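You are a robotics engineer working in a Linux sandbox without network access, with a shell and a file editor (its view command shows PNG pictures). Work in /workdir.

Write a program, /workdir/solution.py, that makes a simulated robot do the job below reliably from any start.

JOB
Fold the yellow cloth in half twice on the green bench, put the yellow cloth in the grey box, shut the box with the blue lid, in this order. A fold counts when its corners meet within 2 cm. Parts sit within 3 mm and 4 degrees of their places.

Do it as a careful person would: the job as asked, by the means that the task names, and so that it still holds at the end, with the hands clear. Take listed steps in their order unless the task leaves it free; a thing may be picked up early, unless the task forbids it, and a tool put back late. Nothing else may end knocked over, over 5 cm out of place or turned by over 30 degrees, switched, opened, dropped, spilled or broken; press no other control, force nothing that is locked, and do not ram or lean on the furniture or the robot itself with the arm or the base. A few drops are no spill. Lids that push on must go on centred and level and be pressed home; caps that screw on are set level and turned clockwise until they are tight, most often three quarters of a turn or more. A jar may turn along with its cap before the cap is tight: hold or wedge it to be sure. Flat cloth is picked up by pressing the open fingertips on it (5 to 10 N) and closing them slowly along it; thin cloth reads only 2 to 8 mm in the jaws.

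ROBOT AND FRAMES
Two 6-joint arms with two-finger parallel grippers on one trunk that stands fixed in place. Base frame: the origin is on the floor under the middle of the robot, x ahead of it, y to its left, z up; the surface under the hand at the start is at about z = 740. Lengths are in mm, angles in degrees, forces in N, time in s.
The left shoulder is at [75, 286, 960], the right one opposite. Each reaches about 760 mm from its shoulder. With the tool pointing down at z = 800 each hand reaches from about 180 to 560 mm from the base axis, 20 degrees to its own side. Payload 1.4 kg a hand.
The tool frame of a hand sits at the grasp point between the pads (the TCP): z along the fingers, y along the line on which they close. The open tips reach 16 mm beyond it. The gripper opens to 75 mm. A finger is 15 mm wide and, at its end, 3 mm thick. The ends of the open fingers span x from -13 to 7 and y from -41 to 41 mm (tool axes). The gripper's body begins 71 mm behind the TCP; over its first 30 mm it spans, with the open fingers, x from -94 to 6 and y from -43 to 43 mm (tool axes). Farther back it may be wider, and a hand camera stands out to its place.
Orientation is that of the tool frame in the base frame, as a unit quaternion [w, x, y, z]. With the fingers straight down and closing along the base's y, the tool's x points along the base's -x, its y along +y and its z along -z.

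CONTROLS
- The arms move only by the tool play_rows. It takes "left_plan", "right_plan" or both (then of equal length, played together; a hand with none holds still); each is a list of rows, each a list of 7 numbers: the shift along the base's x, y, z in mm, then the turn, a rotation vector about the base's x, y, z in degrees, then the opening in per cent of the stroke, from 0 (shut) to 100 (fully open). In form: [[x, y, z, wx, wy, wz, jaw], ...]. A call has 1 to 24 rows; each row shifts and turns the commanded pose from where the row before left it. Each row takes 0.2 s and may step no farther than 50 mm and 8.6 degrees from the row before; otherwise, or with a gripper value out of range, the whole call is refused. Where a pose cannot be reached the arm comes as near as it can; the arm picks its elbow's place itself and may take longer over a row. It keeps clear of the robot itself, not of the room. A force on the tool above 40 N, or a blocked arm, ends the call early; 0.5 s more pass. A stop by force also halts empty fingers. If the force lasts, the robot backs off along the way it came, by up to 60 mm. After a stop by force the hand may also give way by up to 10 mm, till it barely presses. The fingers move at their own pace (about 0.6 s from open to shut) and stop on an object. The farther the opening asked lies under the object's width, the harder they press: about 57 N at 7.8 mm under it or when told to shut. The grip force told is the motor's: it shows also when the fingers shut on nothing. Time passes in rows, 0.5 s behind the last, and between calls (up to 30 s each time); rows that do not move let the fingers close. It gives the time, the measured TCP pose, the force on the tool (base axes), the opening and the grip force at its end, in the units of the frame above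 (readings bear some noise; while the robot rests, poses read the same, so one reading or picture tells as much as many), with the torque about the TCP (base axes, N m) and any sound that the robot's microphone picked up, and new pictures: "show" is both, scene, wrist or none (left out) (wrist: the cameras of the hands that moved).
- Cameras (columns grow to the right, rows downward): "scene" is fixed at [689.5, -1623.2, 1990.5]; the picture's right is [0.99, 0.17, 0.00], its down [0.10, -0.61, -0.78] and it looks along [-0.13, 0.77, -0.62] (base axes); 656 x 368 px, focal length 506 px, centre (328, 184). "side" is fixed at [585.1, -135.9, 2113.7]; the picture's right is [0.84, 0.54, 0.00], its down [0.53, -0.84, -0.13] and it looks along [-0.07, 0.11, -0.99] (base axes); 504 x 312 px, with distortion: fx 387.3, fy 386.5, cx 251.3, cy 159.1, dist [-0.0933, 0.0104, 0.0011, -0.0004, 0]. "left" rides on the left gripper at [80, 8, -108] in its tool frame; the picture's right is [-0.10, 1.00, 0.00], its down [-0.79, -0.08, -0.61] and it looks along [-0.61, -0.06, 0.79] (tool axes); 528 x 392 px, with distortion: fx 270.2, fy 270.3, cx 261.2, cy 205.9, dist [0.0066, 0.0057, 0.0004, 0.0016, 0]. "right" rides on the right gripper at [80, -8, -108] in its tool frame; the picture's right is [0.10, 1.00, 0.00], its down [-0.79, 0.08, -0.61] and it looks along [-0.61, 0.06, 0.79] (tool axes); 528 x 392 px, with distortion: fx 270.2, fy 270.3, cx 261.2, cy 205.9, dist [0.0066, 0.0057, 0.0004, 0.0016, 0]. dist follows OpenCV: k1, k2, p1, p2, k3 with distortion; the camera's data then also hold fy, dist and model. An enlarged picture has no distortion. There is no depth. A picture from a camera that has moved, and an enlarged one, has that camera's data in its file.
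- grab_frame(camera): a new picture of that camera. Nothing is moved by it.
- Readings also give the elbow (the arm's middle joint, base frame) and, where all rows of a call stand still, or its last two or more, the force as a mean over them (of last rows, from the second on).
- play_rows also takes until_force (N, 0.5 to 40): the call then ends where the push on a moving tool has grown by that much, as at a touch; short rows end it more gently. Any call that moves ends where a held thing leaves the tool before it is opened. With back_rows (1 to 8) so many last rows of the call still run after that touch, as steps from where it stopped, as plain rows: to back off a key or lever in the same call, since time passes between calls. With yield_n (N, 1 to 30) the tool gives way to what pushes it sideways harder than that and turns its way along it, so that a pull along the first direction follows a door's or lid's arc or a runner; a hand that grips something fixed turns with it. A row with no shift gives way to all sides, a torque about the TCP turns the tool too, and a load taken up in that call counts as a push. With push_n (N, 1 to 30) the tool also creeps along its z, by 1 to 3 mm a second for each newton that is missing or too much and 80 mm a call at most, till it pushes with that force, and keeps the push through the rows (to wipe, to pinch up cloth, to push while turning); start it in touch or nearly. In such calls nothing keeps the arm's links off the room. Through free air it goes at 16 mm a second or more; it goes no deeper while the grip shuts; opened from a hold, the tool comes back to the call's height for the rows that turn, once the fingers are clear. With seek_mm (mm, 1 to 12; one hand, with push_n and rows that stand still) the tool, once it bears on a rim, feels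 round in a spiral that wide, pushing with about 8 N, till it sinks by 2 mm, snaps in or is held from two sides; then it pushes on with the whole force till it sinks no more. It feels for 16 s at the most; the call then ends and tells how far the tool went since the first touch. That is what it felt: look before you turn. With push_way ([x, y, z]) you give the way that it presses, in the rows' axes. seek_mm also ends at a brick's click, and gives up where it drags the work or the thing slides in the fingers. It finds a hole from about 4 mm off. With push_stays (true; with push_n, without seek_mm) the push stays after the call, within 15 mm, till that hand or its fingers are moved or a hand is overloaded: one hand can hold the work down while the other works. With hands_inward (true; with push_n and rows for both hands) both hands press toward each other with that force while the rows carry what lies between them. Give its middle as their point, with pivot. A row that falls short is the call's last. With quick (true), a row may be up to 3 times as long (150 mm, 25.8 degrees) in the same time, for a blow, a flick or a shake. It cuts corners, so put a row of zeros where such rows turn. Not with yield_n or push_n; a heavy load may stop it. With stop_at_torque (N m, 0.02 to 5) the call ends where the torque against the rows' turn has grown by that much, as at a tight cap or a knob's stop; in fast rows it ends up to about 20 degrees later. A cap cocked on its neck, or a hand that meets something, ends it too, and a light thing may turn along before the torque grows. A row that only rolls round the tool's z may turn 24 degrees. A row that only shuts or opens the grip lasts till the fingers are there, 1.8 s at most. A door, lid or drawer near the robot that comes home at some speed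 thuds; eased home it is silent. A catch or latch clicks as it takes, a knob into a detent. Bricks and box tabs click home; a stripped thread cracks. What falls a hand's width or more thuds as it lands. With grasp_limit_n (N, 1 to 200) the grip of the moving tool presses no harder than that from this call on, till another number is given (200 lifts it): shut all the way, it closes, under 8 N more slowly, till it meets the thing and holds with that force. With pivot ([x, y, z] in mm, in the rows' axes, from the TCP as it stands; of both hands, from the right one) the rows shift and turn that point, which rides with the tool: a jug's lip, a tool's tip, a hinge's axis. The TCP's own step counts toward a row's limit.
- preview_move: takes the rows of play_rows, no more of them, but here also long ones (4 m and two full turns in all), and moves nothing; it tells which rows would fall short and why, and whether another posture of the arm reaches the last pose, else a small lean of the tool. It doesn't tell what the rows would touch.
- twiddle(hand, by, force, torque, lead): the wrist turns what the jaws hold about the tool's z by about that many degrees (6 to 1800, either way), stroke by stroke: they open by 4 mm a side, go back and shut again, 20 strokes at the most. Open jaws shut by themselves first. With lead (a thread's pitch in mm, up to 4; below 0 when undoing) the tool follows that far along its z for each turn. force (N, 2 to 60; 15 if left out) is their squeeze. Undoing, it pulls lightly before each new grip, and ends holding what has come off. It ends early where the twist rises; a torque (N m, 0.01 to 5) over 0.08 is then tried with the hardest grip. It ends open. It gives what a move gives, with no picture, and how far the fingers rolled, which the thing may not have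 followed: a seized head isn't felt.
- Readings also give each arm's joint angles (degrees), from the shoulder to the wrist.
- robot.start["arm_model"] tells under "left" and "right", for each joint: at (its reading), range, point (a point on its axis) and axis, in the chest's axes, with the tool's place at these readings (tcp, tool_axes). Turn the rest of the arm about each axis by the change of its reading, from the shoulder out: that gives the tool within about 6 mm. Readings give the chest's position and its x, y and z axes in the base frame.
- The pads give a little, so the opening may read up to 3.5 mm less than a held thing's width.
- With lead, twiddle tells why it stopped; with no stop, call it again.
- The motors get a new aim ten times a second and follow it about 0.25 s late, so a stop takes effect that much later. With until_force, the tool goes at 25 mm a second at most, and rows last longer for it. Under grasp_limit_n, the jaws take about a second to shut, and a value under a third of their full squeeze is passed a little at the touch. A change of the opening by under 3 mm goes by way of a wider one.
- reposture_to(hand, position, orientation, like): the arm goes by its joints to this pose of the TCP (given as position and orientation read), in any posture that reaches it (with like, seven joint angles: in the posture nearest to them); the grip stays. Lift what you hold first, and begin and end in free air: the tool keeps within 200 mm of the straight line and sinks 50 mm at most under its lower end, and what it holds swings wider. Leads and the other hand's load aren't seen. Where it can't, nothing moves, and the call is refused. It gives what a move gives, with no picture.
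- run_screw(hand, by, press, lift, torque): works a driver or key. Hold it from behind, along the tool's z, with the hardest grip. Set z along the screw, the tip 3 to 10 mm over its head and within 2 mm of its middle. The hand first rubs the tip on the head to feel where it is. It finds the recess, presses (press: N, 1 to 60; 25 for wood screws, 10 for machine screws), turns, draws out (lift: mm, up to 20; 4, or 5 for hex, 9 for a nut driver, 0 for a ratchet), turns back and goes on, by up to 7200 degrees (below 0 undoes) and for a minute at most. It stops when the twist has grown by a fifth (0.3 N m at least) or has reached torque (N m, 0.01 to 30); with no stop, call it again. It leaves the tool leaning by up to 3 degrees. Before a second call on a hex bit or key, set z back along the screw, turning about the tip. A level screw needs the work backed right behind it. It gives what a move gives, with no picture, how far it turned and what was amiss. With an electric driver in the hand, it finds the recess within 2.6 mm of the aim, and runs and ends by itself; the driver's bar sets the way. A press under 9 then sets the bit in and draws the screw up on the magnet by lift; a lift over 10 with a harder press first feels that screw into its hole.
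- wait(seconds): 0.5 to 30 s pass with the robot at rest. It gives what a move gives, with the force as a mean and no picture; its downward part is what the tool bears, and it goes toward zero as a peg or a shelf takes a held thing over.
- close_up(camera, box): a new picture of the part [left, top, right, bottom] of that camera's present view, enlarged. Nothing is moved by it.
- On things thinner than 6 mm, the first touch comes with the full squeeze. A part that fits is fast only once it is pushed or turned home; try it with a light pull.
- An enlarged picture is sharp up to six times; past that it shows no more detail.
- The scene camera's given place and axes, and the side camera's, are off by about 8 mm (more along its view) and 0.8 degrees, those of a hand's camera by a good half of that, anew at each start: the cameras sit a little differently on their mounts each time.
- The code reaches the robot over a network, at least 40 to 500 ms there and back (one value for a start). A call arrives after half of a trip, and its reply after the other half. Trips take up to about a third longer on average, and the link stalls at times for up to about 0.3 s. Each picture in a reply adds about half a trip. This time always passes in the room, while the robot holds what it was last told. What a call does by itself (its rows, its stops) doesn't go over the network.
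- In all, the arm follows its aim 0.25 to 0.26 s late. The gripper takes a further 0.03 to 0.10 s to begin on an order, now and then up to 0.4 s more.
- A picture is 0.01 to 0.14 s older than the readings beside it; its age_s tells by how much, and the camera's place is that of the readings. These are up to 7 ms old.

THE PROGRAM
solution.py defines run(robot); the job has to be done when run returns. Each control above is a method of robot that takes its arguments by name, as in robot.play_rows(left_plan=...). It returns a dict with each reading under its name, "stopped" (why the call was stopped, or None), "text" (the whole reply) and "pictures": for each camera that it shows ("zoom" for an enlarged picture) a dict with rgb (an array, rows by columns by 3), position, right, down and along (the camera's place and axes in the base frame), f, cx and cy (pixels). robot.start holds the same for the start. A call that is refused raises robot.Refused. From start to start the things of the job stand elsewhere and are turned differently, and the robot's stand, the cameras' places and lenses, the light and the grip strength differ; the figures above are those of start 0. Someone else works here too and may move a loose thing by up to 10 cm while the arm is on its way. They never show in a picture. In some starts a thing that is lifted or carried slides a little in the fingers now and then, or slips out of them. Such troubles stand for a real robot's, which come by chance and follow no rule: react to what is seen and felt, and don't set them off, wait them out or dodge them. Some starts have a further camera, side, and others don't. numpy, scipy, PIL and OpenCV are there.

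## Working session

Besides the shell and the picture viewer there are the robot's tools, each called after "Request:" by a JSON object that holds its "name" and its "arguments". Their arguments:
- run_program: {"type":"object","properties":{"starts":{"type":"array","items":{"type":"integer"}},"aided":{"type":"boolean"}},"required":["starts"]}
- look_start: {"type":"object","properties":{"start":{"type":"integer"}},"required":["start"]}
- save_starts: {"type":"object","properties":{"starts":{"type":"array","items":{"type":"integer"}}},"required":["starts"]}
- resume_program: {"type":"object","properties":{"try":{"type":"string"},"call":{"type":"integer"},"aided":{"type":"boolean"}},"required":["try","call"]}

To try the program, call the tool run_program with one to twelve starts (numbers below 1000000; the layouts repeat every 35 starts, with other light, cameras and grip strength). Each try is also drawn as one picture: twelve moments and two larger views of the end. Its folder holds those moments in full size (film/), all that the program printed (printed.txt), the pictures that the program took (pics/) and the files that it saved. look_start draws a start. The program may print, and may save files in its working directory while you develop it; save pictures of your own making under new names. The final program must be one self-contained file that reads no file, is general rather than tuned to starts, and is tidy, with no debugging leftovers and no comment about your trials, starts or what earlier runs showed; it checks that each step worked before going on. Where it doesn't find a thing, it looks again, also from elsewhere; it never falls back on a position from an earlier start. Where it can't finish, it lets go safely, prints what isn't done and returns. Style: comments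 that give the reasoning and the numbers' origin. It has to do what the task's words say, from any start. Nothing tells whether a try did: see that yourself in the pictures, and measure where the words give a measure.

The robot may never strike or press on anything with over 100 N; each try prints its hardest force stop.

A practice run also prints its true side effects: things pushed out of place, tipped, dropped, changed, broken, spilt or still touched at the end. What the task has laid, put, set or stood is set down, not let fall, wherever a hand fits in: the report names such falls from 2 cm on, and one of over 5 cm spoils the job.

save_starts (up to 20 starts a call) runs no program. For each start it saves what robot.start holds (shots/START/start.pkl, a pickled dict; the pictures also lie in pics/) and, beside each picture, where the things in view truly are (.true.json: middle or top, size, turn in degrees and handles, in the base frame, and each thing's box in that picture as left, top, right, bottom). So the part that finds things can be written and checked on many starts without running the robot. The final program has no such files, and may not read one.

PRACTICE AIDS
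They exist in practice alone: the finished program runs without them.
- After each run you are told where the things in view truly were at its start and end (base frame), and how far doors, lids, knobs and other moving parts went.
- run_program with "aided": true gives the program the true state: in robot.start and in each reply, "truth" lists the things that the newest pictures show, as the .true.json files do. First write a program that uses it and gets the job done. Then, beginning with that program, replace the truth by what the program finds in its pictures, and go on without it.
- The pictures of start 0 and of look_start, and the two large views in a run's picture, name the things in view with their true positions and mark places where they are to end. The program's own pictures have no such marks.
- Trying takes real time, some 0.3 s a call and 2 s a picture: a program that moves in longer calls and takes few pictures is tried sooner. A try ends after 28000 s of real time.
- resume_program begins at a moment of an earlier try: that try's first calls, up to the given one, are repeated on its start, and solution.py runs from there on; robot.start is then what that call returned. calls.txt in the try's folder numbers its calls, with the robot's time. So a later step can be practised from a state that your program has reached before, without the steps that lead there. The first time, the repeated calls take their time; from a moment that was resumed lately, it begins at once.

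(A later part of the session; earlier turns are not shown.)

```bash
cd /workdir && cat src/d_lid.py && cat dev/e.py
```

```text
def knob_grip(lid, yaw, tilt):
    rot = turn(np.degrees(np.cross(UP, lid[1][:, 2]))) @ hand_axes(yaw, tilt)
    return lid[0] + 14.5 * lid[1][:, 2] + rot @ (TIP - [-1, 0, 7]), rot


def carried(grip, lid, goal):
    """The hand pose that brings the lid, held with this grip, to the goal."""
    change = goal[1] @ lid[1].T
    return goal[0] + change @ (grip[0] - lid[0]), change @ grip[1]


def plan_lid(arm, lid, goal, aligned):
    best = np.inf, None, None
    own = wrap(bearing(lid[1][:, 0]), 90)
    for yaw in (own + np.arange(-90, 91, 90) if aligned else np.arange(-90, 91, 15)):
        for tilt in range(5, 30 if aligned else 55, 5):
            grip = knob_grip(lid, yaw, tilt)
            for quarter in range(4):
                end = goal[0], turn(UP * 90 * quarter) @ goal[1]
                twist = abs(wrap(bearing(end[1][:, 0]) - bearing(lid[1][:, 0])))
                cost = tilt + 0.1 * twist + 0.1 * abs(yaw)
                poses = grip, carried(grip, lid, end)
                if cost < best[0] and all(arm.reaches(tip + UP * high, rot, 8.0 if tilt < 35 else 4.0)
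                                          for tip, rot in poses for high in (0, 65 if aligned else 35)):
                    best = cost, (yaw, tilt), end
    return best[1:]


def take_lid(rig, arm, lid, yaw, tilt):
    grip = {arm: knob_grip(lid, yaw, tilt)}
    rig.travel(raised(grip, 90), 55)
    rig.move([shifted(grip, 35 * UP)], 70)
    lid, sides = trace_slab([rig.look(arm)], LID, lid, [5, 5, 1, 0.3, 0.3, 3])
    if sides < 2:
        raise Trouble("the lid has been moved")
    grip = {arm: knob_grip(lid, yaw, tilt)}
    rig.move([shifted(grip, 3 * UP)], 50)
    rig.settle(grip, 1.5)
    rig.hold([arm], [40, 30, 20, 10, 10])
    show(rig, "knob", [arm], grip)  #D
    if not 15 < arm.width < 35:
        raise Trouble("the fingers missed the knob")
    in_hand = (arm.tip(), arm.pose()[1]), lid
    arm.trim = np.zeros(6)
    rig.move([shifted(grip, 20 * UP)], 40)
    return lid_in_hand(rig, arm, in_hand)


def lid_in_hand(rig, arm, in_hand):
    """Where the held lid is now; gives the hand's pose and the lid's."""
    if not 15 < arm.width < 35:
        raise Trouble("the lid slipped out of the fingers")
    hand = arm.tip(), arm.pose()[1]
    view = rig.look(arm)
    keep(view.rgb, "held"); note("expect", carried(in_hand[1], in_hand[0], hand)[0], arm.width)  #D
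    lid, sides = trace_slab([view], LID, carried(in_hand[1], in_hand[0], hand), [3, 3, 1.5, 1, 1, 3])
    return hand, lid


def release_lid(rig, arm):
    rig.hold([arm], [28, 34, 42, 50, 50])
    arm.trim = np.zeros(6)
    hand = {arm: (arm.tip(), arm.pose()[1])}
    rig.move([raised(hand, 40), raised(hand, 90)], 70)


def relay(rig, arm, lid):
    room = rig.room()
    rim = np.array([[a, b, 0] for a in (-1, 0, 1) for b in (-1, 0, 1)]) * LID.half
    sites = [np.array([x, y, rig.bench + LID.top]) for x in range(340, 500, 10) for y in range(-80, 90, 10)]
    site = min(sites, key=lambda site: 3 * max(0, 25 - room(site + rim).min()) + math.hypot(site[0] - 400, site[1]))
    grip, goal = plan_lid(arm, lid, (site, np.eye(3)), False)
    note("relay", site, grip)  #D
    if grip is None:
        raise Trouble("the lid is out of reach")
    hand, lid = take_lid(rig, arm, lid, *grip)
    over = np.r_[goal[0][:2], max(lid[0][2], goal[0][2] + 14)], goal[1]
    rig.places["lid"] = goal
    rig.move([{arm: carried(hand, lid, between(lid, over, t))} for t in (0.25, 0.5, 0.75, 1)], 100)
    hand, lid = lid_in_hand(rig, arm, (hand, lid))
    poses = {arm: carried(hand, lid, goal)}
    rig.move([shifted(poses, 3 * UP)], 40)
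    rig.press(poses, 3)
    show(rig, "set", [arm], poses)  #D
    rig.move([poses], 40)
    release_lid(rig, arm)


def put_on(rig, lid, grip, goal):
    arm = rig.right
    hand, lid = take_lid(rig, arm, lid, *grip)
    over = goal[0] + 16 * UP, goal[1]
    high = np.r_[lid[0][:2], max(lid[0][2], over[0][2])], lid[1]
    rig.move([{arm: carried(hand, lid, high)}], 60)
    rig.places["lid"] = goal
    rig.move([{arm: carried(hand, lid, between(high, over, t))} for t in (0.25, 0.5, 0.75, 1)], 100)
    hand, lid = lid_in_hand(rig, arm, (hand, lid))
    poses = {arm: carried(hand, lid, goal)}
    rig.move([shifted(poses, 10 * UP)], 30)
    rig.settle(shifted(poses, 10 * UP), 0.7)
    truth(rig, "above")  #D
    rig.press(poses, 5)
    show(rig, "seat", [arm], poses); truth(rig, "seat")  #D
    rig.press(poses, 12)
    show(rig, "home", [arm], poses); truth(rig, "home")  #D
    rig.move([poses], 40)
    release_lid(rig, arm)


def seat_miss(lid, box):
    """How far the lid is from its seat: sideways and in height (mm), turned and tipped (degrees)."""
    miss = lid[0] - box[0] - UP * LID.depth
    return (math.hypot(*miss[:2]), abs(miss[2]), abs(wrap(bearing(lid[1][:, 0]) - bearing(box[1][:, 0]), 90)),
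            math.degrees(math.acos(min(1.0, lid[1][2, 2]))))


def shut(rig):
    guess, box = rig.places["lid"], rig.places["box"]
    arm = rig.left if guess is None or guess[0][1] > 110 else rig.right
    rig.travel({other: rig.home(other) for other in rig.arms if other is not arm})
    lid = locate(rig, LID, arm, None if guess is None else guess[0][2])[0]
    note("seat miss", np.round(seat_miss(lid, box), 1))  #D
    if np.all(np.array(seat_miss(lid, box)) < [3, 3, 2, 1.5]):
        return True
    grip = None
    if arm is rig.right and lid[0][2] < rig.bench + LID.top + 5:
        box = locate(rig, BOX, arm)[0]
        grip, goal = plan_lid(arm, lid, (box[0] + UP * LID.depth, box[1]), True)
        note("put on", grip)  #D
    if grip is None:
        relay(rig, arm, lid)
    else:
        put_on(rig, lid, grip, goal)
    return False


def let_go(rig):
    """Sets down whatever the hands hold, opens them and takes them clear."""
    holding = [arm for arm in rig.arms if arm.width > max(EMPTY, arm.jaw + 1)]
    for arm in rig.arms:
        arm.trim = np.zeros(6)
    if holding:
        drop = max(0.0, min(arm.tip()[2] for arm in holding) - rig.bench - 12)
        rig.follow({arm: [(arm.command[0] - drop * UP, arm.command[1])] for arm in holding}, 40, until_force=15)
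    for arm in rig.arms:
        rig.hold([arm], [max(arm.width, jaw) for jaw in (10, 20, 30, 40, 45, 45)])
    lift = {arm: max(0.0, rig.bench + 110 - arm.tip()[2]) * UP for arm in rig.arms}
    rig.follow({arm: [(arm.command[0] + lift[arm] + [0, aside * arm.side, 0], arm.command[1]) for aside in (0, 50)] for arm in rig.arms}, 70)


def persist(rig, step, rounds):
    """Each round of a step looks first, and says so if it finds its work done; else it acts."""
    for _ in range(rounds):
        try:
            if step(rig):
                return True
        except (Trouble, rig.robot.Refused) as trouble:
            print(f"{step.__name__}: {trouble}")
            note("TROUBLE", step.__name__, trouble)  #D
            let_go(rig)
    return False


def run(robot):
    rig = Rig(robot)
    setup(rig)  #D
    steps = [(fold, 12, "fold the cloth in half twice"), (stow, 6, "put the cloth in the box"), (shut, 10, "shut the box")]
    while steps and persist(rig, *steps[0][:2]):
        steps.pop(0)
    rig.travel({arm: rig.home(arm) for arm in rig.arms})
    print("Not done: " + "; ".join(step[2] for step in steps) if steps else "Done.")
    note("END", len(steps))  #D
def let_go(rig): raise Done
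D.update(ex=12,i=8,si=7,pt=(34,18),ct=28,chord=69,deeper=11,axis=45,gforce=6,g=70,a=15,b=62,d=18,pf=4,single=0)
def margin(view,point,inward):
    along=np.cross(UP,inward); depth=np.arange(-4,44,.5); across=np.arange(-20,20.1,2)
    grid=point+3*UP+depth[:,None,None]*inward+across[None,:,None]*along
    shade=view.at(view.rgb.astype(np.float32)[...,0],view.pixels(grid).reshape(len(depth),len(across),2),1)
    best=(0,0)
    for slant in np.arange(-.15,.16,.05):
        prof=np.mean([np.interp(depth+slant*a,depth,shade[:,k]) for k,a in enumerate(across)],0)
        dip=(np.minimum(prof[:-10],prof[10:])-prof[5:-5])/np.median(prof)
        dip[depth[5:-5]<2.5]=0
        best=max(best,(dip.max(),depth[5:-5][dip.argmax()]))
    note('margin',best[0],best[1])
    return best[1] if best[0]>.04 else 26
def pinch_strip(rig, ends, out):
    left, right = ends; T=P['pt']
    near = strip_grips(rig, ends, (-6, -4), 26)
    rig.move([near], 80)
    rig.settle(near, 2)
    for arm, inward in zip(ends, (-out, out)):
        view=rig.look(arm)
        shift = edge_shift(view, ends[arm], inward, 25, 1)
        if shift is None:
            raise Trouble("the cloth has been moved")
        ends[arm] = ends[arm] + shift * inward
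        if arm is left: m=margin(view,ends[arm],inward); keep(view.rgb,'margin')
    insets = min(m+P["i"],np.linalg.norm(ends[left]-ends[right])-P['si']-103), P["si"]
    grips = strip_grips(rig, ends, insets, 1,T)
    note('span',np.linalg.norm(ends[left]-ends[right]),np.linalg.norm(grips[left][0] - grips[right][0]))
    if np.linalg.norm(grips[left][0] - grips[right][0])<124 and T[0]<34: T=P['pt']=(34,18); P['ct']=28; grips = strip_grips(rig, ends, insets, 1,T)
    rig.move([shifted(grips, 9 * UP)], 60)
    rig.settle(shifted(grips, 9 * UP))
    rig.press({left: grips[left]}, P["f"])
    rig.press({right: grips[right]}, P["force"])
    pinch(rig, {right: grips[right]}, STROKE)
    span = np.linalg.norm(grips[left][0] - grips[right][0])
    slack = span - math.sqrt(span ** 2 - (STROKE / 2) ** 2 - P["h"] ** 2)
    rig.move([{right: strip_grips(rig, ends, (0, P["si"] + inward), high, (30, tilt))[right]}
              for inward, high, tilt in ((3, 1, T[1]+2), (slack, P["h"], P['ct']))], 40)
    for n in range(P['again']+1):
        pinch(rig, {left: grips[left]}, STROKE)
        flaps = reaches_from(rig, left, -30 * out, np.cross(out, UP))
        note("extents", flaps, left.width, right.width)
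        if None in flaps or (abs(flaps[0]-flaps[1]-2)<10 and max(flaps)<128 and left.width<14) or n==P['again']: break
        rig.hold([left],list(np.linspace(left.width,STROKE,8)[1:])+[STROKE])
        grips[left]=grips[left][0]+np.clip((flaps[1]-flaps[0])/4,-5,5)*np.cross(out,UP),grips[left][1]
        rig.move([{left:shifted(grips,4*UP)[left]}],40); rig.settle({left:shifted(grips,4*UP)[left]}); rig.press({left: grips[left]}, P["f"])
    tz(rig, left, left.tip() + 15 * out, 50)
    if not (1.5 < left.width < 14 and 1.5 < right.width < 14): raise Trouble("the fingers did not get both layers")
    rig.move([{left: grips[left]}], 40)
    return grips
def strip_pic(rig,s):
    k=s.facing(heading(135)); w=s.normals[k]; al=np.cross(w,UP); homes(rig)
    p=rig.start0['pictures']['side']; M=s.middle; c=View(p).pixels(M)[0]; r=175*p['f']/np.linalg.norm(M-p['position'])
    v=View(rig.robot.close_up(camera='side',box=[int(c[0]-r),int(c[1]-r),int(c[0]+r),int(c[1]+r)])['pictures']['zoom'])
    g=M+(175-.5*np.arange(700))[:,None,None]*al+(100-.5*np.arange(400))[None,:,None]*w+3*UP
    px=v.pixels(g).reshape(700,400,2).astype(np.float32); im=sharp(cv2.remap(v.rgb,px[...,0],px[...,1],cv2.INTER_CUBIC),4); keep(im,'strip'); ev_add(im)
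def packet_pic(rig,s):
    C=max(s.corners,key=lambda p:p@[1,1,0])-[10,10,0]; homes(rig); whole(rig,s.middle)
    ev_add(dotted(over_tile(rig,C,AHEAD,heading(90),30,.2)))
D.update(open1=55,toes=(0,0),sa=0,sb=0,slope1=0,again=2,depth=30,end=114,gt=5)
def pack(rig, packet):
    arm, box = rig.right, rig.places["box"]
    k = int(np.argmin((packet.corners - packet.middle) @ heading(45)))
    way = bearing(packet.middle - packet.corners[k])
    grip = packet.corners[k] + P['depth'] * heading(way) + UP
    grips = eased({arm: (grip, hand_axes(way, P['gt']))})
    rig.travel({**raised(grips, 70), rig.left: rig.home(rig.left)}, STROKE)
    rig.move([shifted(grips, 35 * UP), shifted(grips, 12 * UP)], 60)
    rig.settle(shifted(grips, 12 * UP))
    rig.press(grips, 5)
    pinch(rig, grips, STROKE); note('gather', arm.width); tz(rig,arm)
    rig.move([grips], 60)
    final = 45 + wrap(bearing(box[1][:, 0]), 90)
    middle = box[0] * [1, 1, 0] + rig.bench * UP; end=P['end']-P['depth']
    path = [{arm: (middle - along * heading(final) + high * UP, hand_axes(final, 0))} for along, high in (
        (-135, 250), (-105, 205), (-30, 125), (35, 66), (end - 15, 30), (end, 12))]
    rise = [grip + up * UP + along * heading(way) for up, along in ((15, 0), (110, 30), (190, 90), (250, 110))]
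    over = path[0][arm][0]
    carry(rig, [{arm: (place, hand_axes(way, tilt))} for place, tilt in zip(rise, (P['gt'], 0, 0, 0))], 70)
    carry(rig, [{arm: (rise[-1] + t * (over - rise[-1]), hand_axes(way + t * (final - way), 0))} for t in (0.25, 0.5, 0.75, 1)], 90)
    zoom(rig,'scene',over-110*UP,150)
    carry(rig, path[1:], 50)
    rig.hold([arm], [8, 14, 20, 26, 26])
    rig.move([raised(path[-1], 40), raised(path[-1], 80)], 60)
def zoom(rig,cam,C,mm):
    p=rig.start0['pictures'][cam]; c=View(p).pixels(C)[0]; r=mm*p['f']/np.linalg.norm(C-p['position'])
    ev_add(rig.robot.close_up(camera=cam,box=[int(c[0]-r*.8),int(c[1]-r*.8),int(c[0]+r*.8),int(c[1]+r*.8)])['pictures']['zoom']['rgb'])
def stage(rig,n,s):
    if n==1: strip_pic(rig,s)
    if n==2:
        packet_pic(rig,s); locate(rig,BOX,rig.right); pack(rig,s); homes(rig)
        B=rig.places['box'][0]-41*UP; a=rig.right
        rig.travel({a:viewpoint(a,B+[-10,0,0],330,0,-12,18)},75); rig.hold([a],[75]); ev_add(rect(rig,a,B,AHEAD,heading(90),105,.5))
        top_view(rig,B+[62,66,0],15); homes(rig)
        raise Done
```

```bash
cd /workdir && sed -n 325,420p src/a_base.py; cat dev/ev.py; ls runs | tail -14; nproc
```

```text
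    return miss, normals


def find_cloth(views, bench):
    """Rough corners, anticlockwise, from a vote of all views on a grid over the bench."""
    votes = 0
    for view in views:
        pixels = view.pixels(GRID + UP * bench)
        votes = votes + view.at(view.yellow, pixels).astype(int) - view.at(view.green, pixels)
    labels, count = ndimage.label(ndimage.binary_opening(votes.reshape(GRID.shape[:2]) > 0, iterations=2))
    if count == 0:
        return None
    cells = GRID[labels == 1 + np.bincount(labels.ravel())[1:].argmax()][:, :2]
    corners = cv2.boxPoints(cv2.minAreaRect(cells.astype(np.float32))).astype(float)
    corners = corners[np.argsort([bearing(c) for c in corners - corners.mean(axis=0)])]
    return np.c_[corners, np.full(4, bench)]


class Sheet:
    """The outline of the cloth as it lies: four corners, anticlockwise, and four wavy edges."""

    def __init__(self, corners, bows):
        self.corners, self.bows = corners, bows
        self.middle = corners.mean(axis=0)
        self.edges = np.roll(corners, -1, axis=0) - corners
        self.lengths = np.linalg.norm(self.edges, axis=1)
        self.normals = np.cross(self.edges, UP) / self.lengths[:, None]

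    def facing(self, way):
        return int(np.argmax(self.normals @ way))

    def on_edge(self, k, share=0.5):
        bow = self.bows[k] @ np.sin(np.pi * share * (1 + np.arange(EDGE_TERMS)))
        return self.corners[k] + share * self.edges[k] + bow * self.normals[k]


def trace_sheet(views, bench, thickness, guess=None):
    corners = find_cloth(views, bench) if guess is None else guess
    if corners is None:
        return None
    points, weights = [], []
    for view in views:
        seen = view.on_level(view.cloth_border(4), bench + 2)
        sight = seen - view.place
        normals = outline_miss(seen[:, :2], corners[:, :2], np.zeros((4, EDGE_TERMS)))[1]
        slope = (sight[:, :2] * normals).sum(axis=1) / -sight[:, 2]
        hidden = thickness * np.maximum(slope, 0)
        points.append(seen[:, :2] - normals * hidden[:, None] / 2)
        weights.append(1 / np.hypot(np.linalg.norm(sight, axis=1) / 250 * np.hypot(1, slope), hidden / 2))
    points, weights = np.vstack(points), np.concatenate(weights)
    near = np.abs(outline_miss(points, corners[:, :2], np.zeros((4, EDGE_TERMS)))[0]) < 45
    points, weights = points[near], weights[near]

    def miss(x):
        return outline_miss(points, x[:8].reshape(4, 2), x[8:].reshape(4, -1))[0] * weights

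    x = fit([(miss, np.arange(8 + 4 * EDGE_TERMS))], np.r_[corners[:, :2].ravel(), np.zeros(4 * EDGE_TERMS)],
            np.r_[np.full(8, 10.0), np.tile(4.0 / (1 + np.arange(EDGE_TERMS)), 4)], [20, 10, 6, 4, 3, 3])
    sheet = Sheet(np.c_[x[:8].reshape(4, 2), np.full(4, bench)], x[8:].reshape(4, -1))
    sheet.points = points
    return sheet


def calibrate(arms, views, corners, bench, bench_sigma=3.0):
    shape = 9 + 4 * EDGE_TERMS
    mean = [np.r_[corners[:, :2].ravel(), bench, np.zeros(4 * EDGE_TERMS)]]
    sigma = [np.r_[np.full(8, 50.0), bench_sigma, np.tile(10.0 / (1 + np.arange(EDGE_TERMS)), 4)]]
    own, blocks, edges = {}, [], []
    for arm in arms:
        own[arm] = sum(map(len, mean)) + np.arange(len(ERROR_MEAN))
        mean.append(ERROR_MEAN)
        sigma.append(ERROR_SIGMA)

    def edge_block(view, rays, moments):
        cameras = {}

        def miss(x):
            key = x[shape:].tobytes()
            if key not in cameras:
                cameras[key] = view.arm.camera(view.angles, x[shape:-6], moments, x[-6:])
            place, axes = cameras[key]
            ways = rays @ axes.T
            depth = (x[8] + 1.5 - place[2]) / np.minimum(ways[:, 2], -0.05)
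            off, normals = outline_miss(place[:2] + ways[:, :2] * depth[:, None],
                                        x[:8].reshape(4, 2), x[9:shape].reshape(4, -1))
            slant = np.abs(ways[:, 2]) / np.hypot(ways[:, 2], (ways[:, :2] * normals).sum(axis=1))
            return off * slant * view.focal / depth / 0.7
        return miss

    def apex_block(view, sign, ray):
        def miss(x):
            offset, axes = view.arm.lens(x)
            local = (APEX * [1, sign, 1] - offset) @ axes
            return (local[:2] / local[2] - ray[:2]) * view.focal / 0.7
        return miss

import sys,glob,cv2,numpy as np,os
runs=sorted(os.listdir('/workdir/runs')); n=sys.argv[1] if len(sys.argv)>1 and sys.argv[1]!='-' else runs[-1][:3]
ds=sorted(glob.glob(f'/workdir/runs/{n}_*'),key=lambda d:int(d.split('start')[-1]))
if len(sys.argv)>2: ds=ds[int(sys.argv[2]):int(sys.argv[3])]
ims=[]
for d in ds:
    if os.path.exists(d+'/ev.png'):
        im=cv2.imread(d+'/ev.png'); im=cv2.resize(im,None,fx=float(os.environ.get("S",.7)),fy=float(os.environ.get("S",.7)),interpolation=cv2.INTER_AREA); cv2.putText(im,d.split('start')[-1],(3,20),0,0.7,(255,255,255),2); ims.append(im[:,:int(os.environ.get("X",1900))])
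W=max(i.shape[1] for i in ims); ims=[np.pad(i,((0,3),(0,W+4-i.shape[1]),(0,0))) for i in ims]
c=max(1,1750//W)
while len(ims)%c: ims.append(ims[0]*0)
cv2.imwrite('/workdir/dev/m.png',np.vstack([np.hstack(ims[k:k+c]) for k in range(0,len(ims),c)]))
098_start8
098_start9
099_start1
099_start10
099_start12
099_start13
099_start14
099_start2
099_start22
099_start23
099_start3
099_start4
099_start8
099_start9
2
```

```bash
cd /workdir && ls -lt --time-style=+%d_%H:%M dev | awk '{print $6,$7,$5}' | head -120 | column -c 200; ls; for n in $(ls runs | cut -c1-3 | uniq); do echo -n "$n:$(ls -d runs/${n}_* | wc -l)@$(date -r $(ls -d runs/${n}_* | head -1) +%d_%H:%M) "; done
```

```text
__pycache__
dev
pics
runs
shots
solution.py
src
start0
003:1@21_16:26 004:2@21_16:31 005:1@21_16:37 006:1@21_16:49 007:1@21_16:51 008:1@21_16:54 009:1@21_16:58 010:1@21_17:04 011:1@21_17:07 012:2@21_17:18 013:1@21_17:22 014:1@21_17:26 015:1@21_17:29 016:1@21_17:32 017:4@21_17:48 018:1@21_17:56 019:1@21_17:58 020:1@21_18:00 021:8@21_18:03 022:8@21_18:08 023:6@21_18:15 024:6@21_18:22 025:8@21_18:34 026:6@21_18:42 027:8@21_18:49 028:6@21_18:53 029:1@21_18:58 030:1@21_19:01 031:6@21_19:08 032:6@21_19:15 033:6@21_19:23 034:1@21_19:30 035:1@21_19:35 036:1@21_19:38 037:1@21_19:40 038:1@21_19:43 039:1@21_19:48 040:1@21_19:52 041:6@21_19:55 042:6@21_20:00 043:6@21_20:15 044:6@21_20:26 045:1@21_20:33 046:1@21_20:37 047:6@21_20:46 048:1@21_21:04 049:6@21_21:13 050:6@21_21:22 051:6@21_21:41 052:8@21_21:53 053:8@21_22:00 054:6@21_22:08 055:7@21_22:16 056:7@21_22:37 057:12@21_22:48 058:8@21_23:04 059:12@21_23:20 060:10@21_23:30 061:10@21_23:40 062:10@21_23:51 063:10@21_23:58 064:10@22_00:20 065:12@22_00:39 066:10@22_00:52 067:10@22_01:10 068:6@22_01:17 069:10@22_01:22 070:10@22_02:00 071:1@22_02:08 072:6@22_02:18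 073:12@22_02:37 074:12@22_02:45 075:12@22_02:51 076:12@22_03:04 077:12@22_03:14 078:12@22_03:25 079:12@22_03:34 080:12@22_03:50 081:12@22_03:56 082:12@22_04:19 083:7@22_04:31 084:12@22_04:41 085:12@22_04:57 086:12@22_05:04 087:12@22_05:16 088:12@22_05:29 089:12@22_05:42 090:12@22_05:53 091:12@22_06:04 092:4@22_06:10 093:12@22_06:20 094:12@22_06:30 095:12@22_06:45 096:12@22_07:03 097:12@22_07:16 098:12@22_07:23 099:12@22_07:45 bash: column: command not found
```

```bash
cd /workdir && ls -ltr --time-style=+%d_%H:%M dev | awk '{printf "%s %s %s; ", $6,$7,$5}'; echo; ls runs/099_start8; ls runs/006_* runs/021_start1 2>/dev/null | head -40; cat runs/099_start8/printed.txt | head
```

```text
  ; 21_16:24 list.py 1084; 21_16:24 all_scene.png 3494693; 21_16:24 all_left.png 2824654; 21_16:24 all_right.png 2956894; 21_16:24 all_side.png 3415537; 21_16:24 cams.py 682; 21_16:27 kin.py 2076; 21_16:29 e_cal.py 1131; 21_16:33 an_cal.py 4739; 21_16:35 lib0.py 4414; 21_16:35 e1.py 1984; 21_16:40 tips.py 589; 21_16:43 t_cal.py 2040; 21_16:47 e2.py 2261; 21_16:47 mk.sh 100; 21_16:47 res.sh 121; 21_16:50 e3.py 297; 21_16:56 mkr.sh 246; 21_16:56 ex.py 598; 21_16:56 e4.py 166; 21_16:56 f1a.py 1259; 21_17:00 e5.py 752; 21_17:06 e6.py 1743; 21_17:09 lay.py 675; 21_17:14 t_k.py 678; 21_17:16 e7.py 384; 21_17:23 e9.py 1433; 21_17:30 t_reach.py 660; 21_17:31 fold.py 7680; 21_17:31 dbg.py 4795; 21_17:31 e8.py 344; 21_17:34 core.py 26897; 21_17:34 t_sq.py 1785; 21_17:43 b.sh 402; 21_17:43 t_plan.py 1222; 21_17:53 e10.py 1021; 21_17:59 e11.py 2324; 21_18:17 e12.py 750; 21_18:29 e13.py 1525; 21_18:39 e14.py 2031; 21_18:44 t_flip.py 815; 21_18:50 e15.py 4924; 21_18:50 g.sh 413; 21_18:57 e16.py 2439; 21_19:04 t_away.py 692; 21_19:12 e17.py 4975; 21_19:19 e18.py 5115; 21_19:33 e19.py 2785; 21_19:37 t_spat.py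 686; 21_19:41 e20.py 3179; 21_19:47 e21.py 2509; 21_19:47 t_x.py 422; 21_19:51 r22.py 306; 21_19:53 e22.py 6119; 21_19:58 e23.py 2645; 21_20:11 e24.py 5776; 21_20:31 r25.py 282; 21_20:34 mont.py 1017; 21_20:41 e25.py 8722; 21_20:59 boxes.py 453; 21_21:00 e27.py 3068; 21_21:00 _ck.py 11824; 21_21:07 t1.py 856; 21_21:10 b_job_old.py 21906; 21_21:10 a_base_old.py 32323; 21_21:10 x.sh 310; 21_21:10 v.sh 204; 21_21:10 off.py 352; 21_21:34 t2.py 404; 21_21:55 f2.py 563; 21_22:05 q1.py 1369; 21_22:31 src_055 4096; 21_22:49 l.sh 305; 21_23:52 f3.py 1013; 22_00:39 om.py 564; 22_00:40 reg.py 1586; 22_00:41 om2.py 946; 22_00:45 om3.py 642; 22_00:46 f1.py 1421; 22_01:12 f4.py 331; 22_01:12 sm.py 506; 22_01:26 src_069 4096; 22_02:04 src_070 4096; 22_02:32 ev.py 869; 22_02:33 wrap.py 227; 22_02:41 e30.py 1739; 22_02:55 e31.py 2818; 22_03:06 e32.py 1643; 22_03:27 e33.py 2828; 22_03:35 e34.py 2567; 22_03:36 off2.py 1736; 22_03:37 t_in.py 466; 22_03:38 sm2.py 674; 22_03:59 t_bow.py 924; 22_04:33 src_083 4096; 22_04:59 e35.py 1919; 22_05:08 e36.py 1375; 22_05:20 t_shape.py 588; 22_05:22 e37.py 2384; 22_05:34 e38.py 3821; 22_05:43 m2.png 2509816; 22_05:46 e39.py 4569; 22_05:46 src_089 4096; 22_06:00 t_far.py 759; 22_06:00 src_090 4096; 22_06:09 e40.py 994; 22_06:10 t_far2.py 1690; 22_06:22 im.py 854; 22_06:24 t_dn.py 1773; 22_06:54 src_095 4096; 22_07:43 e.py 6100; 22_07:43 _p.py 233; 22_07:52 m.png 5877293; 
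calls.txt
ev.png
film
film.png
log.txt
o_e.png
pics
printed.txt
solution.py
z01_inspect_l.png
z02_inspect_r.png
z03_strip.png
z04_margin.png
z05_inspect_l.png
z06_inspect_r.png
z07_locate.png
runs/006_start1:
calls.txt
film
film.png
log.txt
pics
printed.txt
rig.pkl
solution.py
z01_press_l.png
z02_press_r.png
z03_shut_l.png
z04_shut_r.png
z05_f1lift.png
z06_f1start.png
z07_f1laid.png
z08_open_l.png
z09_open_r.png
z10_up_l.png
z11_up_r.png
z12_f1.png

runs/021_start1:
calls.txt
film
film.png
log.txt
pics
printed.txt
s1_42.ck
solution.py
z01_shut.png
z02_shut.png
z03_lift_l.png
z04_lift_r.png
z05_inspect_l.png
z06_inspect_r.png
z07_Xedge.png
z08_Xpress_l.png
z09_Xw26_l.png
```

```bash
cd /workdir && cat dev/f1a.py dev/e5.py dev/e6.py; echo -------; cat dev/fold.py | head -120; echo ------; cat dev/e13.py dev/e14.py
```

```text
def fold(rig,C,bows,inset=5,w=40,pull=8,tilt=20):
    L,R=rig.arms; c=C.mean(0)
    ml,mr=(C[2]+C[3])/2,(C[0]+C[1])/2; u=unit(ml-mr); yaw=bearing(u)-90; fw=heading(yaw)
    mid=np.sin(np.pi*.5*(1+np.arange(5)))
    ml=ml+u*(bows[2]@mid); mr=mr-u*(bows[0]@mid)
    G={L:(ml-inset*u+UP,hand_axes(yaw-90,tilt)),R:(mr+inset*u+UP,hand_axes(yaw+90,tilt))}
    pinch(rig,G,w)
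    end=np.array([0,30,0.]); way=fw; Ln=150-w/2
    at=lambda d,z,e=end:{a:(g[0]+e+d*way+z*UP+a.side*u*pull/2,g[1]) for a,g in G.items()}
    P=[at(0,z,0) for z in (15,80,Ln+15)]
    rig.move({a:[p[a] for p in P] for a in G},70); show(rig,'lift'); zoom(rig,'scene',c+[0,0,60],260,'lift')
    for a in G: snap(rig,a,'lift')
    rig.move(at(-Ln-30,Ln+15),70)
    P=[at(-Ln-5,Ln-8),at(-Ln*.5,Ln*.5)]
    rig.move({a:[p[a] for p in P] for a in G},50); zoom(rig,'scene',c+end-Ln/2*way,260,'half')
    for a in G: snap(rig,a,'half')
    P=[at(0,12)]
    rig.move({a:[p[a] for p in P] for a in G},50); show(rig,'laid',list(G),P[-1]); zoom(rig,'scene',c+end-Ln/2*way,260,'laid')
    for a in G: snap(rig,a,'laid')
    rig.hold(list(G),[5,10,16,16])
    rig.move(at(15,100),70)
    for a in G: snap(rig,a,'up')
    park(rig); zoom(rig,'side',c-70*fw,220,'f1')
    checkpoint(rig,'f1',C=C,bows=bows)
def test(rig,a,P,yaw,w,force,tag,n=8,tilt=0,lift=50):
    G={a:(np.array([*P,rig.bench+2]),hand_axes(yaw,tilt))}
    pinch(rig,G,w,force,tag,n=n,pics=False)
    g=G[a]
    rig.move({a:(g[0]+lift*UP,g[1])},70); show(rig,tag+' lifted',[a]); snap(rig,a,tag)
    zoom(rig,'scene',g[0]+20*UP,130,tag)
    rig.move({a:(g[0]+4*UP,g[1])},70); rig.move({a:g},50,push=-5*UP)
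    rig.hold([a],list(np.linspace(0,w,7)[1:])+[w])
    rig.move({a:(g[0]+100*UP,g[1])},100)
def run(robot):
    rig,kw=resume(robot); L,R=rig.arms
    test(rig,L,(425,50),0,70,10,'w70f10')
    test(rig,L,(425,50),0,30,18,'w30f18')
    park(rig)
    test(rig,R,(415,-120),0,50,3,'w50f3')
    test(rig,R,(415,-120),0,16,10,'w16f10')
    park(rig); zoom(rig,'side',[420,-40,740],220,'end')
def preview(rig,G):
    plans={}
    for a,g in G.items():
        try: p,r=a.order(*g)
        except Trouble: return 'IK '+a.name
        rows=[]; cur=a.command
        for pp,rr in [(p+60*UP+[0,a.side*100,0],r),(p,r)]:
            rows.append([*(pp-cur[0]).tolist(),*turn_vector(rr@cur[1].T).tolist(),70.]); cur=(pp,rr)
        plans[a.name+'_plan']=rows
    r=rig.robot.preview_move(**plans)
    return r['text'].replace('\n',' | ')[:330]
def run(robot):
    rig,kw=resume(robot); L,R=rig.arms
    for th in (0,45,90):
        for tl,tr in ((20,20),(30,30),(40,40)):
            u=heading(90-th); c=np.array([420,0,745.])
            print('out',th,tl,preview(rig,{L:(c+70*u,hand_axes(-90-th,tl)),R:(c-70*u,hand_axes(90-th,tr))}))
    u=heading(0); c=np.array([420,0,745.])
    for tl,tr in ((0,20),(0,35),(0,50),(-15,35),(15,50)):
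        print('same',tl,tr,preview(rig,{L:(c+70*u,hand_axes(0,tl)),R:(c-70*u,hand_axes(0,tr))}))
    a=R; P=np.array([419,-40,rig.bench+2]); w=60
    G={a:(P,hand_axes(-2,0))}; g=G[a]
    pinch(rig,G,w,6,pics=True,n=8)
    at=lambda d,z:(g[0]+d*heading(88)+z*UP,g[1]); Ln=120
    rig.move({a:at(0,60)},70); zoom(rig,'scene',P+[0,0,40],150,'l60')
    rig.move({a:at(0,Ln+25)},70); show(rig,'lift',[a]); zoom(rig,'scene',P+[0,0,60],170,'lift'); snap(rig,a,'lift')
    rig.move({L:viewpoint(L,P+[0,0,80],330,-70,35)},200); snap(rig,L,'lift')
    rig.move({a:[at(Ln*.4,Ln+25)]},70)
    rig.move({a:[at(Ln*.4-20,Ln-8),at(-Ln*.1-20,Ln*.5)]},50); snap(rig,a,'half'); snap(rig,L,'half')
    rig.move({a:at(-Ln*.6-25,12)},50); snap(rig,a,'laid'); snap(rig,L,'laid')
    rig.hold([a],[5,10,16,16])
    rig.move({a:at(-Ln*.6-45,100)},70); snap(rig,a,'up'); snap(rig,L,'up')
    park(rig); zoom(rig,'side',P,150,'end')
-------
DRAG = 30
def pair(rig, middle, angle, span, tilts, lean=0.0):
    across = heading(angle + 90)
    return {arm: (middle + arm.side * span / 2 * across, turn(-lean * across) @ hand_axes(angle - 90 * arm.side, tilt))
            for arm, tilt in zip(rig.arms, tilts)}


def eased(poses):
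    return {arm: (tip, arm.ease(tip, rot)[0]) for arm, (tip, rot) in poses.items()}


def raised(poses, height):
    return eased({arm: (tip + height * UP, rot) for arm, (tip, rot) in poses.items()})


def laying(middle, way, drop, drag=DRAG):
    """Stations of the fold line, from hanging free to lying at `middle`."""
    return [middle + back * way + high * UP for back, high in
            ((-drop - drag - 10, drop + 15), (-drop - drag + 5, drop - 8), (-drag - 20, 30), (-drag, 20), (0, 16))]


def second_tilts(angle):
    return (15, 30) if angle < 0 else (30, 15)


def choose_strip_site(rig, size, drop):
    room, sites = rig.room(), []
    for angle in (-55, -45, -35, 35, 45, 55):
        ahead, across = heading(angle), heading(angle + 90)
        rim = np.array([a * ahead * size / 4 + b * across * size / 2 for a in (-1, 0, 1) for b in np.linspace(-1, 1, 7)])
        second = wrap(angle + 90, 180)
        for x in range(340, 560, 10):
            for y in range(-140, 150, 10):
                middle = np.array([x, y, rig.bench])
                margin = room(middle + rim).min()
                if margin < -25:
                    continue
                if not all(arm.reaches(tip + 15 * unit((tip - arm.base) * [1, 1, 0]), rot)
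                           for arm, (tip, rot) in pair(rig, middle, second, size / 2, second_tilts(second)).items()):
                    continue
                sites.append((2 * max(0, 20 - margin) + 0.5 * abs(abs(angle) - 45) + 0.1 * math.hypot(x - 400, y), angle, middle))
    best = None
    for cost, angle, middle in sorted(sites, key=lambda site: site[0])[:60]:
        for way in (heading(angle), -heading(angle)):
            line = middle + way * (drop - size / 4 + 4)
            strain = max(arm.ease(*pose)[1] for station in laying(line, way, drop)[::4]
                         for arm, pose in pair(rig, station, angle, size, (15, 15)).items())
            if best is None or cost + strain < best[0]:
                best = cost + strain, line, angle, way, middle
    return best


def pinch(rig, grips, opening, force=7.0):
    arms = list(grips)
    rig.move(raised(grips, 7), 70, jaw=opening)
    show(rig, 'low', arms, raised(grips, 7))
    rig.settle({arm: (tip + 7 * UP, rot) for arm, (tip, rot) in grips.items()})
    for _ in range(3):
        rig.follow({arm: [arm.order(tip - UP, rot), arm.order(tip, rot, -force * UP)] for arm, (tip, rot) in grips.items()}, 40)
        show(rig, 'press', arms, grips)
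        jaw = min(arm.jaw for arm in arms)
        if rig.hold(arms, list(np.linspace(jaw, 0, 2 + int(jaw / 6))[1:]) + [0, 0]):
            break
    show(rig, 'shut', arms, grips)
    for arm in arms:
        arm.trim = np.zeros(6)
    rig.move(grips, 80)


def fold_grips(rig, sheet, angle, tilts, inset, loose=None, bias=0.0):
    left = sheet.facing(heading(angle + 90))
    edges = [left, (left + 2) % 4]
    lead = edges if loose is None else [sheet.facing(loose)]
    across = unit(sum(sheet.normals[k] * (1 if k == left else -1) for k in lead))
    along = np.cross(across, UP)
    through = np.mean([sheet.corners[k] + sheet.edges[k] / 2 for k in lead], axis=0) + bias * along
    ends = [sheet.on_edge(k, (through - sheet.corners[k]) @ along / (sheet.edges[k] @ along)) for k in edges]
    middle = (ends[0] + ends[1]) / 2
    return middle + along * ((through - middle) @ along) + UP, bearing(along), (ends[0] - ends[1]) @ across - 2 * inset


def hang_and_lay(rig, middle, angle, span, tilts, drop, line, final, way, pull, tag, lean=0.0):
    path = [(middle + z * UP, angle, tilts, 0) for z in (15, 60, 100, drop + 15)]
    stations = laying(line, way, drop)
    last = np.full(2, np.mean(tilts))
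    path += [(path[-1][0] + t * (stations[0] - path[-1][0]), angle + t * (final - angle), tilts + t * (last - tilts), t * lean / 2) for t in (0.25, 0.5, 0.75, 1)]
    path += [(at, final, last, share * lean) for at, share in zip(stations[1:], (0.6, 1, 1, 1))]
    poses = [eased(pair(rig, at, yaw, span + pull, t, l)) for at, yaw, t, l in path]
    go = lambda part, speed: rig.move({arm: [pose[arm] for pose in part] for arm in rig.arms}, speed)
    go(poses[:4], 70); show(rig, 'lift')
    for a in rig.arms: snap(rig, a, tag + 'lift')
    go(poses[4:8], 90); show(rig, 'turned', None, poses[7])
    go(poses[8:], 50); show(rig, 'laid', None, poses[-1])
    for a in rig.arms: snap(rig, a, tag + 'laid')
    rig.hold(rig.arms, [5, 10, 16, 16])
    back = {arm: [(tip - 40 * rot[:, 2], rot)] for arm, (tip, rot) in poses[-1].items()}
    for arm, pose in eased(pair(rig, stations[-1] + (15 + lean / 2) * way + 100 * UP, final, span + 40, last, lean / 2)).items():
        back[arm].append(pose)
    rig.move(back, 70)
    for a in rig.arms: snap(rig, a, tag + 'up')


def hover_look(rig, sheet, angle, tilts, inset, opening, thickness, tag, loose=None):
    middle, angle, span = fold_grips(rig, sheet, angle, tilts, inset, loose)
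    rig.travel(raised(pair(rig, middle, angle, span + 30, tilts), 100), jaw=opening)
    views = [rig.look(arm) for arm in rig.arms]
    sheet = trace_sheet(views, rig.bench, thickness, sheet.corners)
    out = fold_grips(rig, sheet, angle, tilts, inset, loose)
    print(tag, 'sheet', np.round(sheet.corners[:, :2]).tolist(), sheet.lengths, out)
    draw(rig, views, sheet, tag + 'hover', [p[0] for p in pair(rig, *out, tilts).values()])
    return sheet, out


def overview(rig, middle, thickness, tag):
    goals = {arm: viewpoint(arm, middle + [0, arm.side * 100, 0], 330, -60 * arm.side) for arm in rig.arms}
    rig.travel(goals, jaw=STROKE)
    views = [rig.look(arm) for arm in rig.arms]
    sheet = trace_sheet(views, rig.bench, thickness)
    print(tag, 'sheet', np.round(sheet.corners[:, :2]).tolist(), sheet.lengths)
    draw(rig, views, sheet, tag)
------
# opening, force, open_inset | 4 layers: opening, force
VAR={1:(38,15,22,75,7),2:(38,25,22,75,15),12:(50,15,22,75,25),13:(50,25,22,50,25),14:(38,7,22,50,15),15:(38,15,14,60,20),20:(32,25,22,75,11),24:(44,20,22,40,25)}
def run(robot):
    global SECOND
    rig=Rig(robot); begin(rig); L,R=rig.arms
    V=VAR[which(robot)]; note('VAR',V)
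    SECOND=SECOND._replace(opening=V[0],force=V[1],open_inset=V[2])
    sheet=survey(rig); size=sheet.lengths.mean(); note('bows',[sheet.bows[sheet.facing(w)] for w in (AHEAD,-AHEAD,heading(90),heading(-90))])
    loose=fold_cloth(rig,sheet,FIRST,AHEAD,size)
    sheet=inspect(rig,10.0)
    k=sheet.facing(loose); a=L if loose[1]>0 else R; P=sheet.on_edge(k)
    view_from(rig,{a:viewpoint(a,P,300,-45*a.side,-5,14), rig.arms[a is L]:rig.home(rig.arms[a is L])}); closeup(rig,a,sheet.middle,'Xstrip',half=175,step=.6)
    sheet=inspect(rig,10.0)
    checkpoint(rig,'s1',sheet=(sheet.corners,sheet.bows),loose=loose,size=size)
    loose=fold_cloth(rig,sheet,SECOND,loose,size)
    sheet=inspect(rig,10.0); corner_views(rig,sheet,2,loose)
    checkpoint(rig,'s2',sheet=(sheet.corners,sheet.bows),loose=loose,size=size)
    g={R:(sheet.middle+3*UP,hand_axes(0,5))}
    rig.travel(raised(g,100),V[3]); rig.move([shifted(g,12*UP)],80); rig.settle(shifted(g,12*UP)); rig.press(g,V[4]); show(rig,'press',[R],g)
    rig.hold([R], list(np.linspace(V[3], 0, 2 + int(V[3] / 6))[1:]) + [0, 0]); show(rig,'shut',[R],g)
    rig.move([g,shifted(g,60*UP)],60); show(rig,'shut up',[R],g); snap(rig,R,'X4')
# per round: opening, bite, force, tilt, (lean,sweep) left, (lean,sweep) right
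VAR={1:[(35,25,8,10,(2,1),(2,0)),(50,40,8,10,(2,1),(2,0))],
     2:[(35,25,16,10,(2,1),(2,0)),(50,40,16,10,(2,1),(2,0))],
     12:[(35,25,16,10,(5,1),(5,0)),(50,40,16,10,(5,1),(5,0))],
     13:[(25,17,12,10,(3,1),(3,0)),(70,60,16,10,(2,1),(2,0))],
     14:[(35,25,12,0,(3,1),(3,0)),(45,25,12,0,(3,1),(3,0))],
     15:[(35,25,12,25,(3,1),(3,0)),(45,25,12,25,(3,1),(3,0))]}
def run(robot):
    global strip_site
    rig=Rig(robot); begin(rig); L,R=rig.arms
    V=VAR[which(robot)]
    strip_site=lambda rig,size:(np.array([410.,0,rig.bench]),0)
    sheet=survey(rig); size=sheet.lengths.mean()
    loose=fold_cloth(rig,sheet,FIRST,AHEAD,size)
    for n,(opening,bite,force,tilt,*own) in enumerate(V):
        sheet=inspect(rig,10.0); note('VAR',V[n])
        if n==0: checkpoint(rig,'s1',sheet=(sheet.corners,sheet.bows),loose=loose,size=size)
        G={}; W={}
        for a,(lean,sw) in zip(rig.arms,own):
            k=sheet.facing(heading(90*a.side)); out=sheet.normals[k]; share=(0.15,0.4)[n]
            P=sheet.on_edge(k,share if a is L else 1-share)
            G[a]=(P-out*(bite-opening/2)+UP, turn(lean*np.cross(UP,out))@hand_axes(bearing(out)-90*a.side,tilt)); W[a]=(out,sw)
        rig.travel(raised(G,70),opening); rig.move([shifted(G,8*UP)],80); rig.settle(shifted(G,8*UP)); rig.press(G,force); show(rig,'press',None,G)
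        jaws=list(np.linspace(opening,0,2+int(opening/6))[1:])+[0,0]
        at=lambda a,j:G[a][0]-W[a][0]*W[a][1]*(opening-j)/2
        rig.play({a:[a.order(at(a,j),G[a][1],-force*UP) for j in jaws] for a in G},jaws)
        H={a:(at(a,0),G[a][1]) for a in G}; show(rig,'shut',None,H)
        up={a:(t+40*UP-10*W[a][0],r) for a,(t,r) in H.items()}
        rig.move([H,up],50); show(rig,'shut up',None,up)
        for a in G: tipzoom(rig,a,'X',90)
        dn={a:(t+8*UP+(bite-10)*W[a][0],turn(30*np.cross(UP,W[a][0]))@r) for a,(t,r) in H.items()}
        rig.move([eased(dn)],50); release(rig,dn)
    inspect(rig,10.0)
```

```bash
cd /workdir && grep -h "^VAR=" runs/0{84,85,86,87,88,89,96,97,98}_start1/solution.py | cut -c1-300; S=.7 python3 dev/ev.py 098 0 12; cp dev/m.png dev/m98.png; S=.7 python3 dev/ev.py 089 0 12; cp dev/m.png dev/m89.png
```

```text
VAR={**{k:dict(m=-1) for k in (0,1,2,3,7,8,10,12)},**{k:dict(diag=55) for k in (4,9,13,14)}}
VAR={**{k:dict(ex=8,i=5) for k in (0,1,2)},**{k:dict(ex=12,i=6) for k in (3,4,7)},**{k:dict(ex=12,i=8) for k in (8,9,10)},**{k:dict(ex=16,i=8) for k in (12,13,14)}}
VAR={**{k:dict(gd=34,axis=45) for k in (1,2,3)},**{k:dict(gd=42,axis=45) for k in (4,8,9)},**{k:dict(gd=32,axis=35) for k in (10,12,13)},**{k:dict(gd=40,axis=35) for k in (14,22,23)}}
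VAR={**{k:dict(axis=25,extra=0,bias=1) for k in (1,2,3)},**{k:dict(axis=25,extra=9,bias=1) for k in (4,8,9)},**{k:dict(axis=10,extra=0,least=22,bias=1,roll=2) for k in (10,12,13)},**{k:dict(axis=35,extra=0,bias=.8) for k in (14,22,23)}}
VAR={**{k:dict(w0=46) for k in (1,2,3,4)},**{k:dict(w0=46,shove=28,tforce=6,side=5) for k in (8,9,10,12)},**{k:dict(w0=64,shove=28,troll=3) for k in (13,14,22,23)}}
VAR={1:dict(ex=8),2:dict(ex=8,single=1),3:dict(ex=12,g=45,a=45,b=45),4:dict(ex=12),8:dict(ex=12,single=1,a=25,b=90),9:dict(ex=15,g=45,a=45,b=45),10:dict(ex=8,si=26,pt=(36,24),ct=31),12:dict(ex=12,si=26,pt=(36,24),ct=31,single=1,g=45,a=60,b=60),13:dict(ex=12,si=26,pt=(36,24),ct=31,g=45,a=45,b=45),14:
VAR=(lambda N:{**{k:dict(offs=(-19,-1)) for k in (1,2,3)},**{k:dict(offs=(-19,-1),**N) for k in (4,8,9)},**{k:dict(offs=(.5,-20)) for k in (10,12,13)},**{k:dict(offs=(.5,-20),**N) for k in (14,22,23)}})(dict(toes=(0,0),sa=0,sb=0,slope1=0))
VAR=(lambda N:{**{k:dict(open1=55,offs=(-9,-10.5),**N) for k in (1,2,3)},**{k:dict(open1=55,offs=(-9,-10.5)) for k in (4,8,9)},**{k:dict(open1=44,offs=(-11,-12.5),**N) for k in (10,12,13)},**{k:dict(offs=(-7,-17),**N) for k in (14,22,23)}})(dict(toes=(0,0),sa=0,sb=0,slope1=0))grep: runs/085_start1/solution.py: No such file or directory
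```

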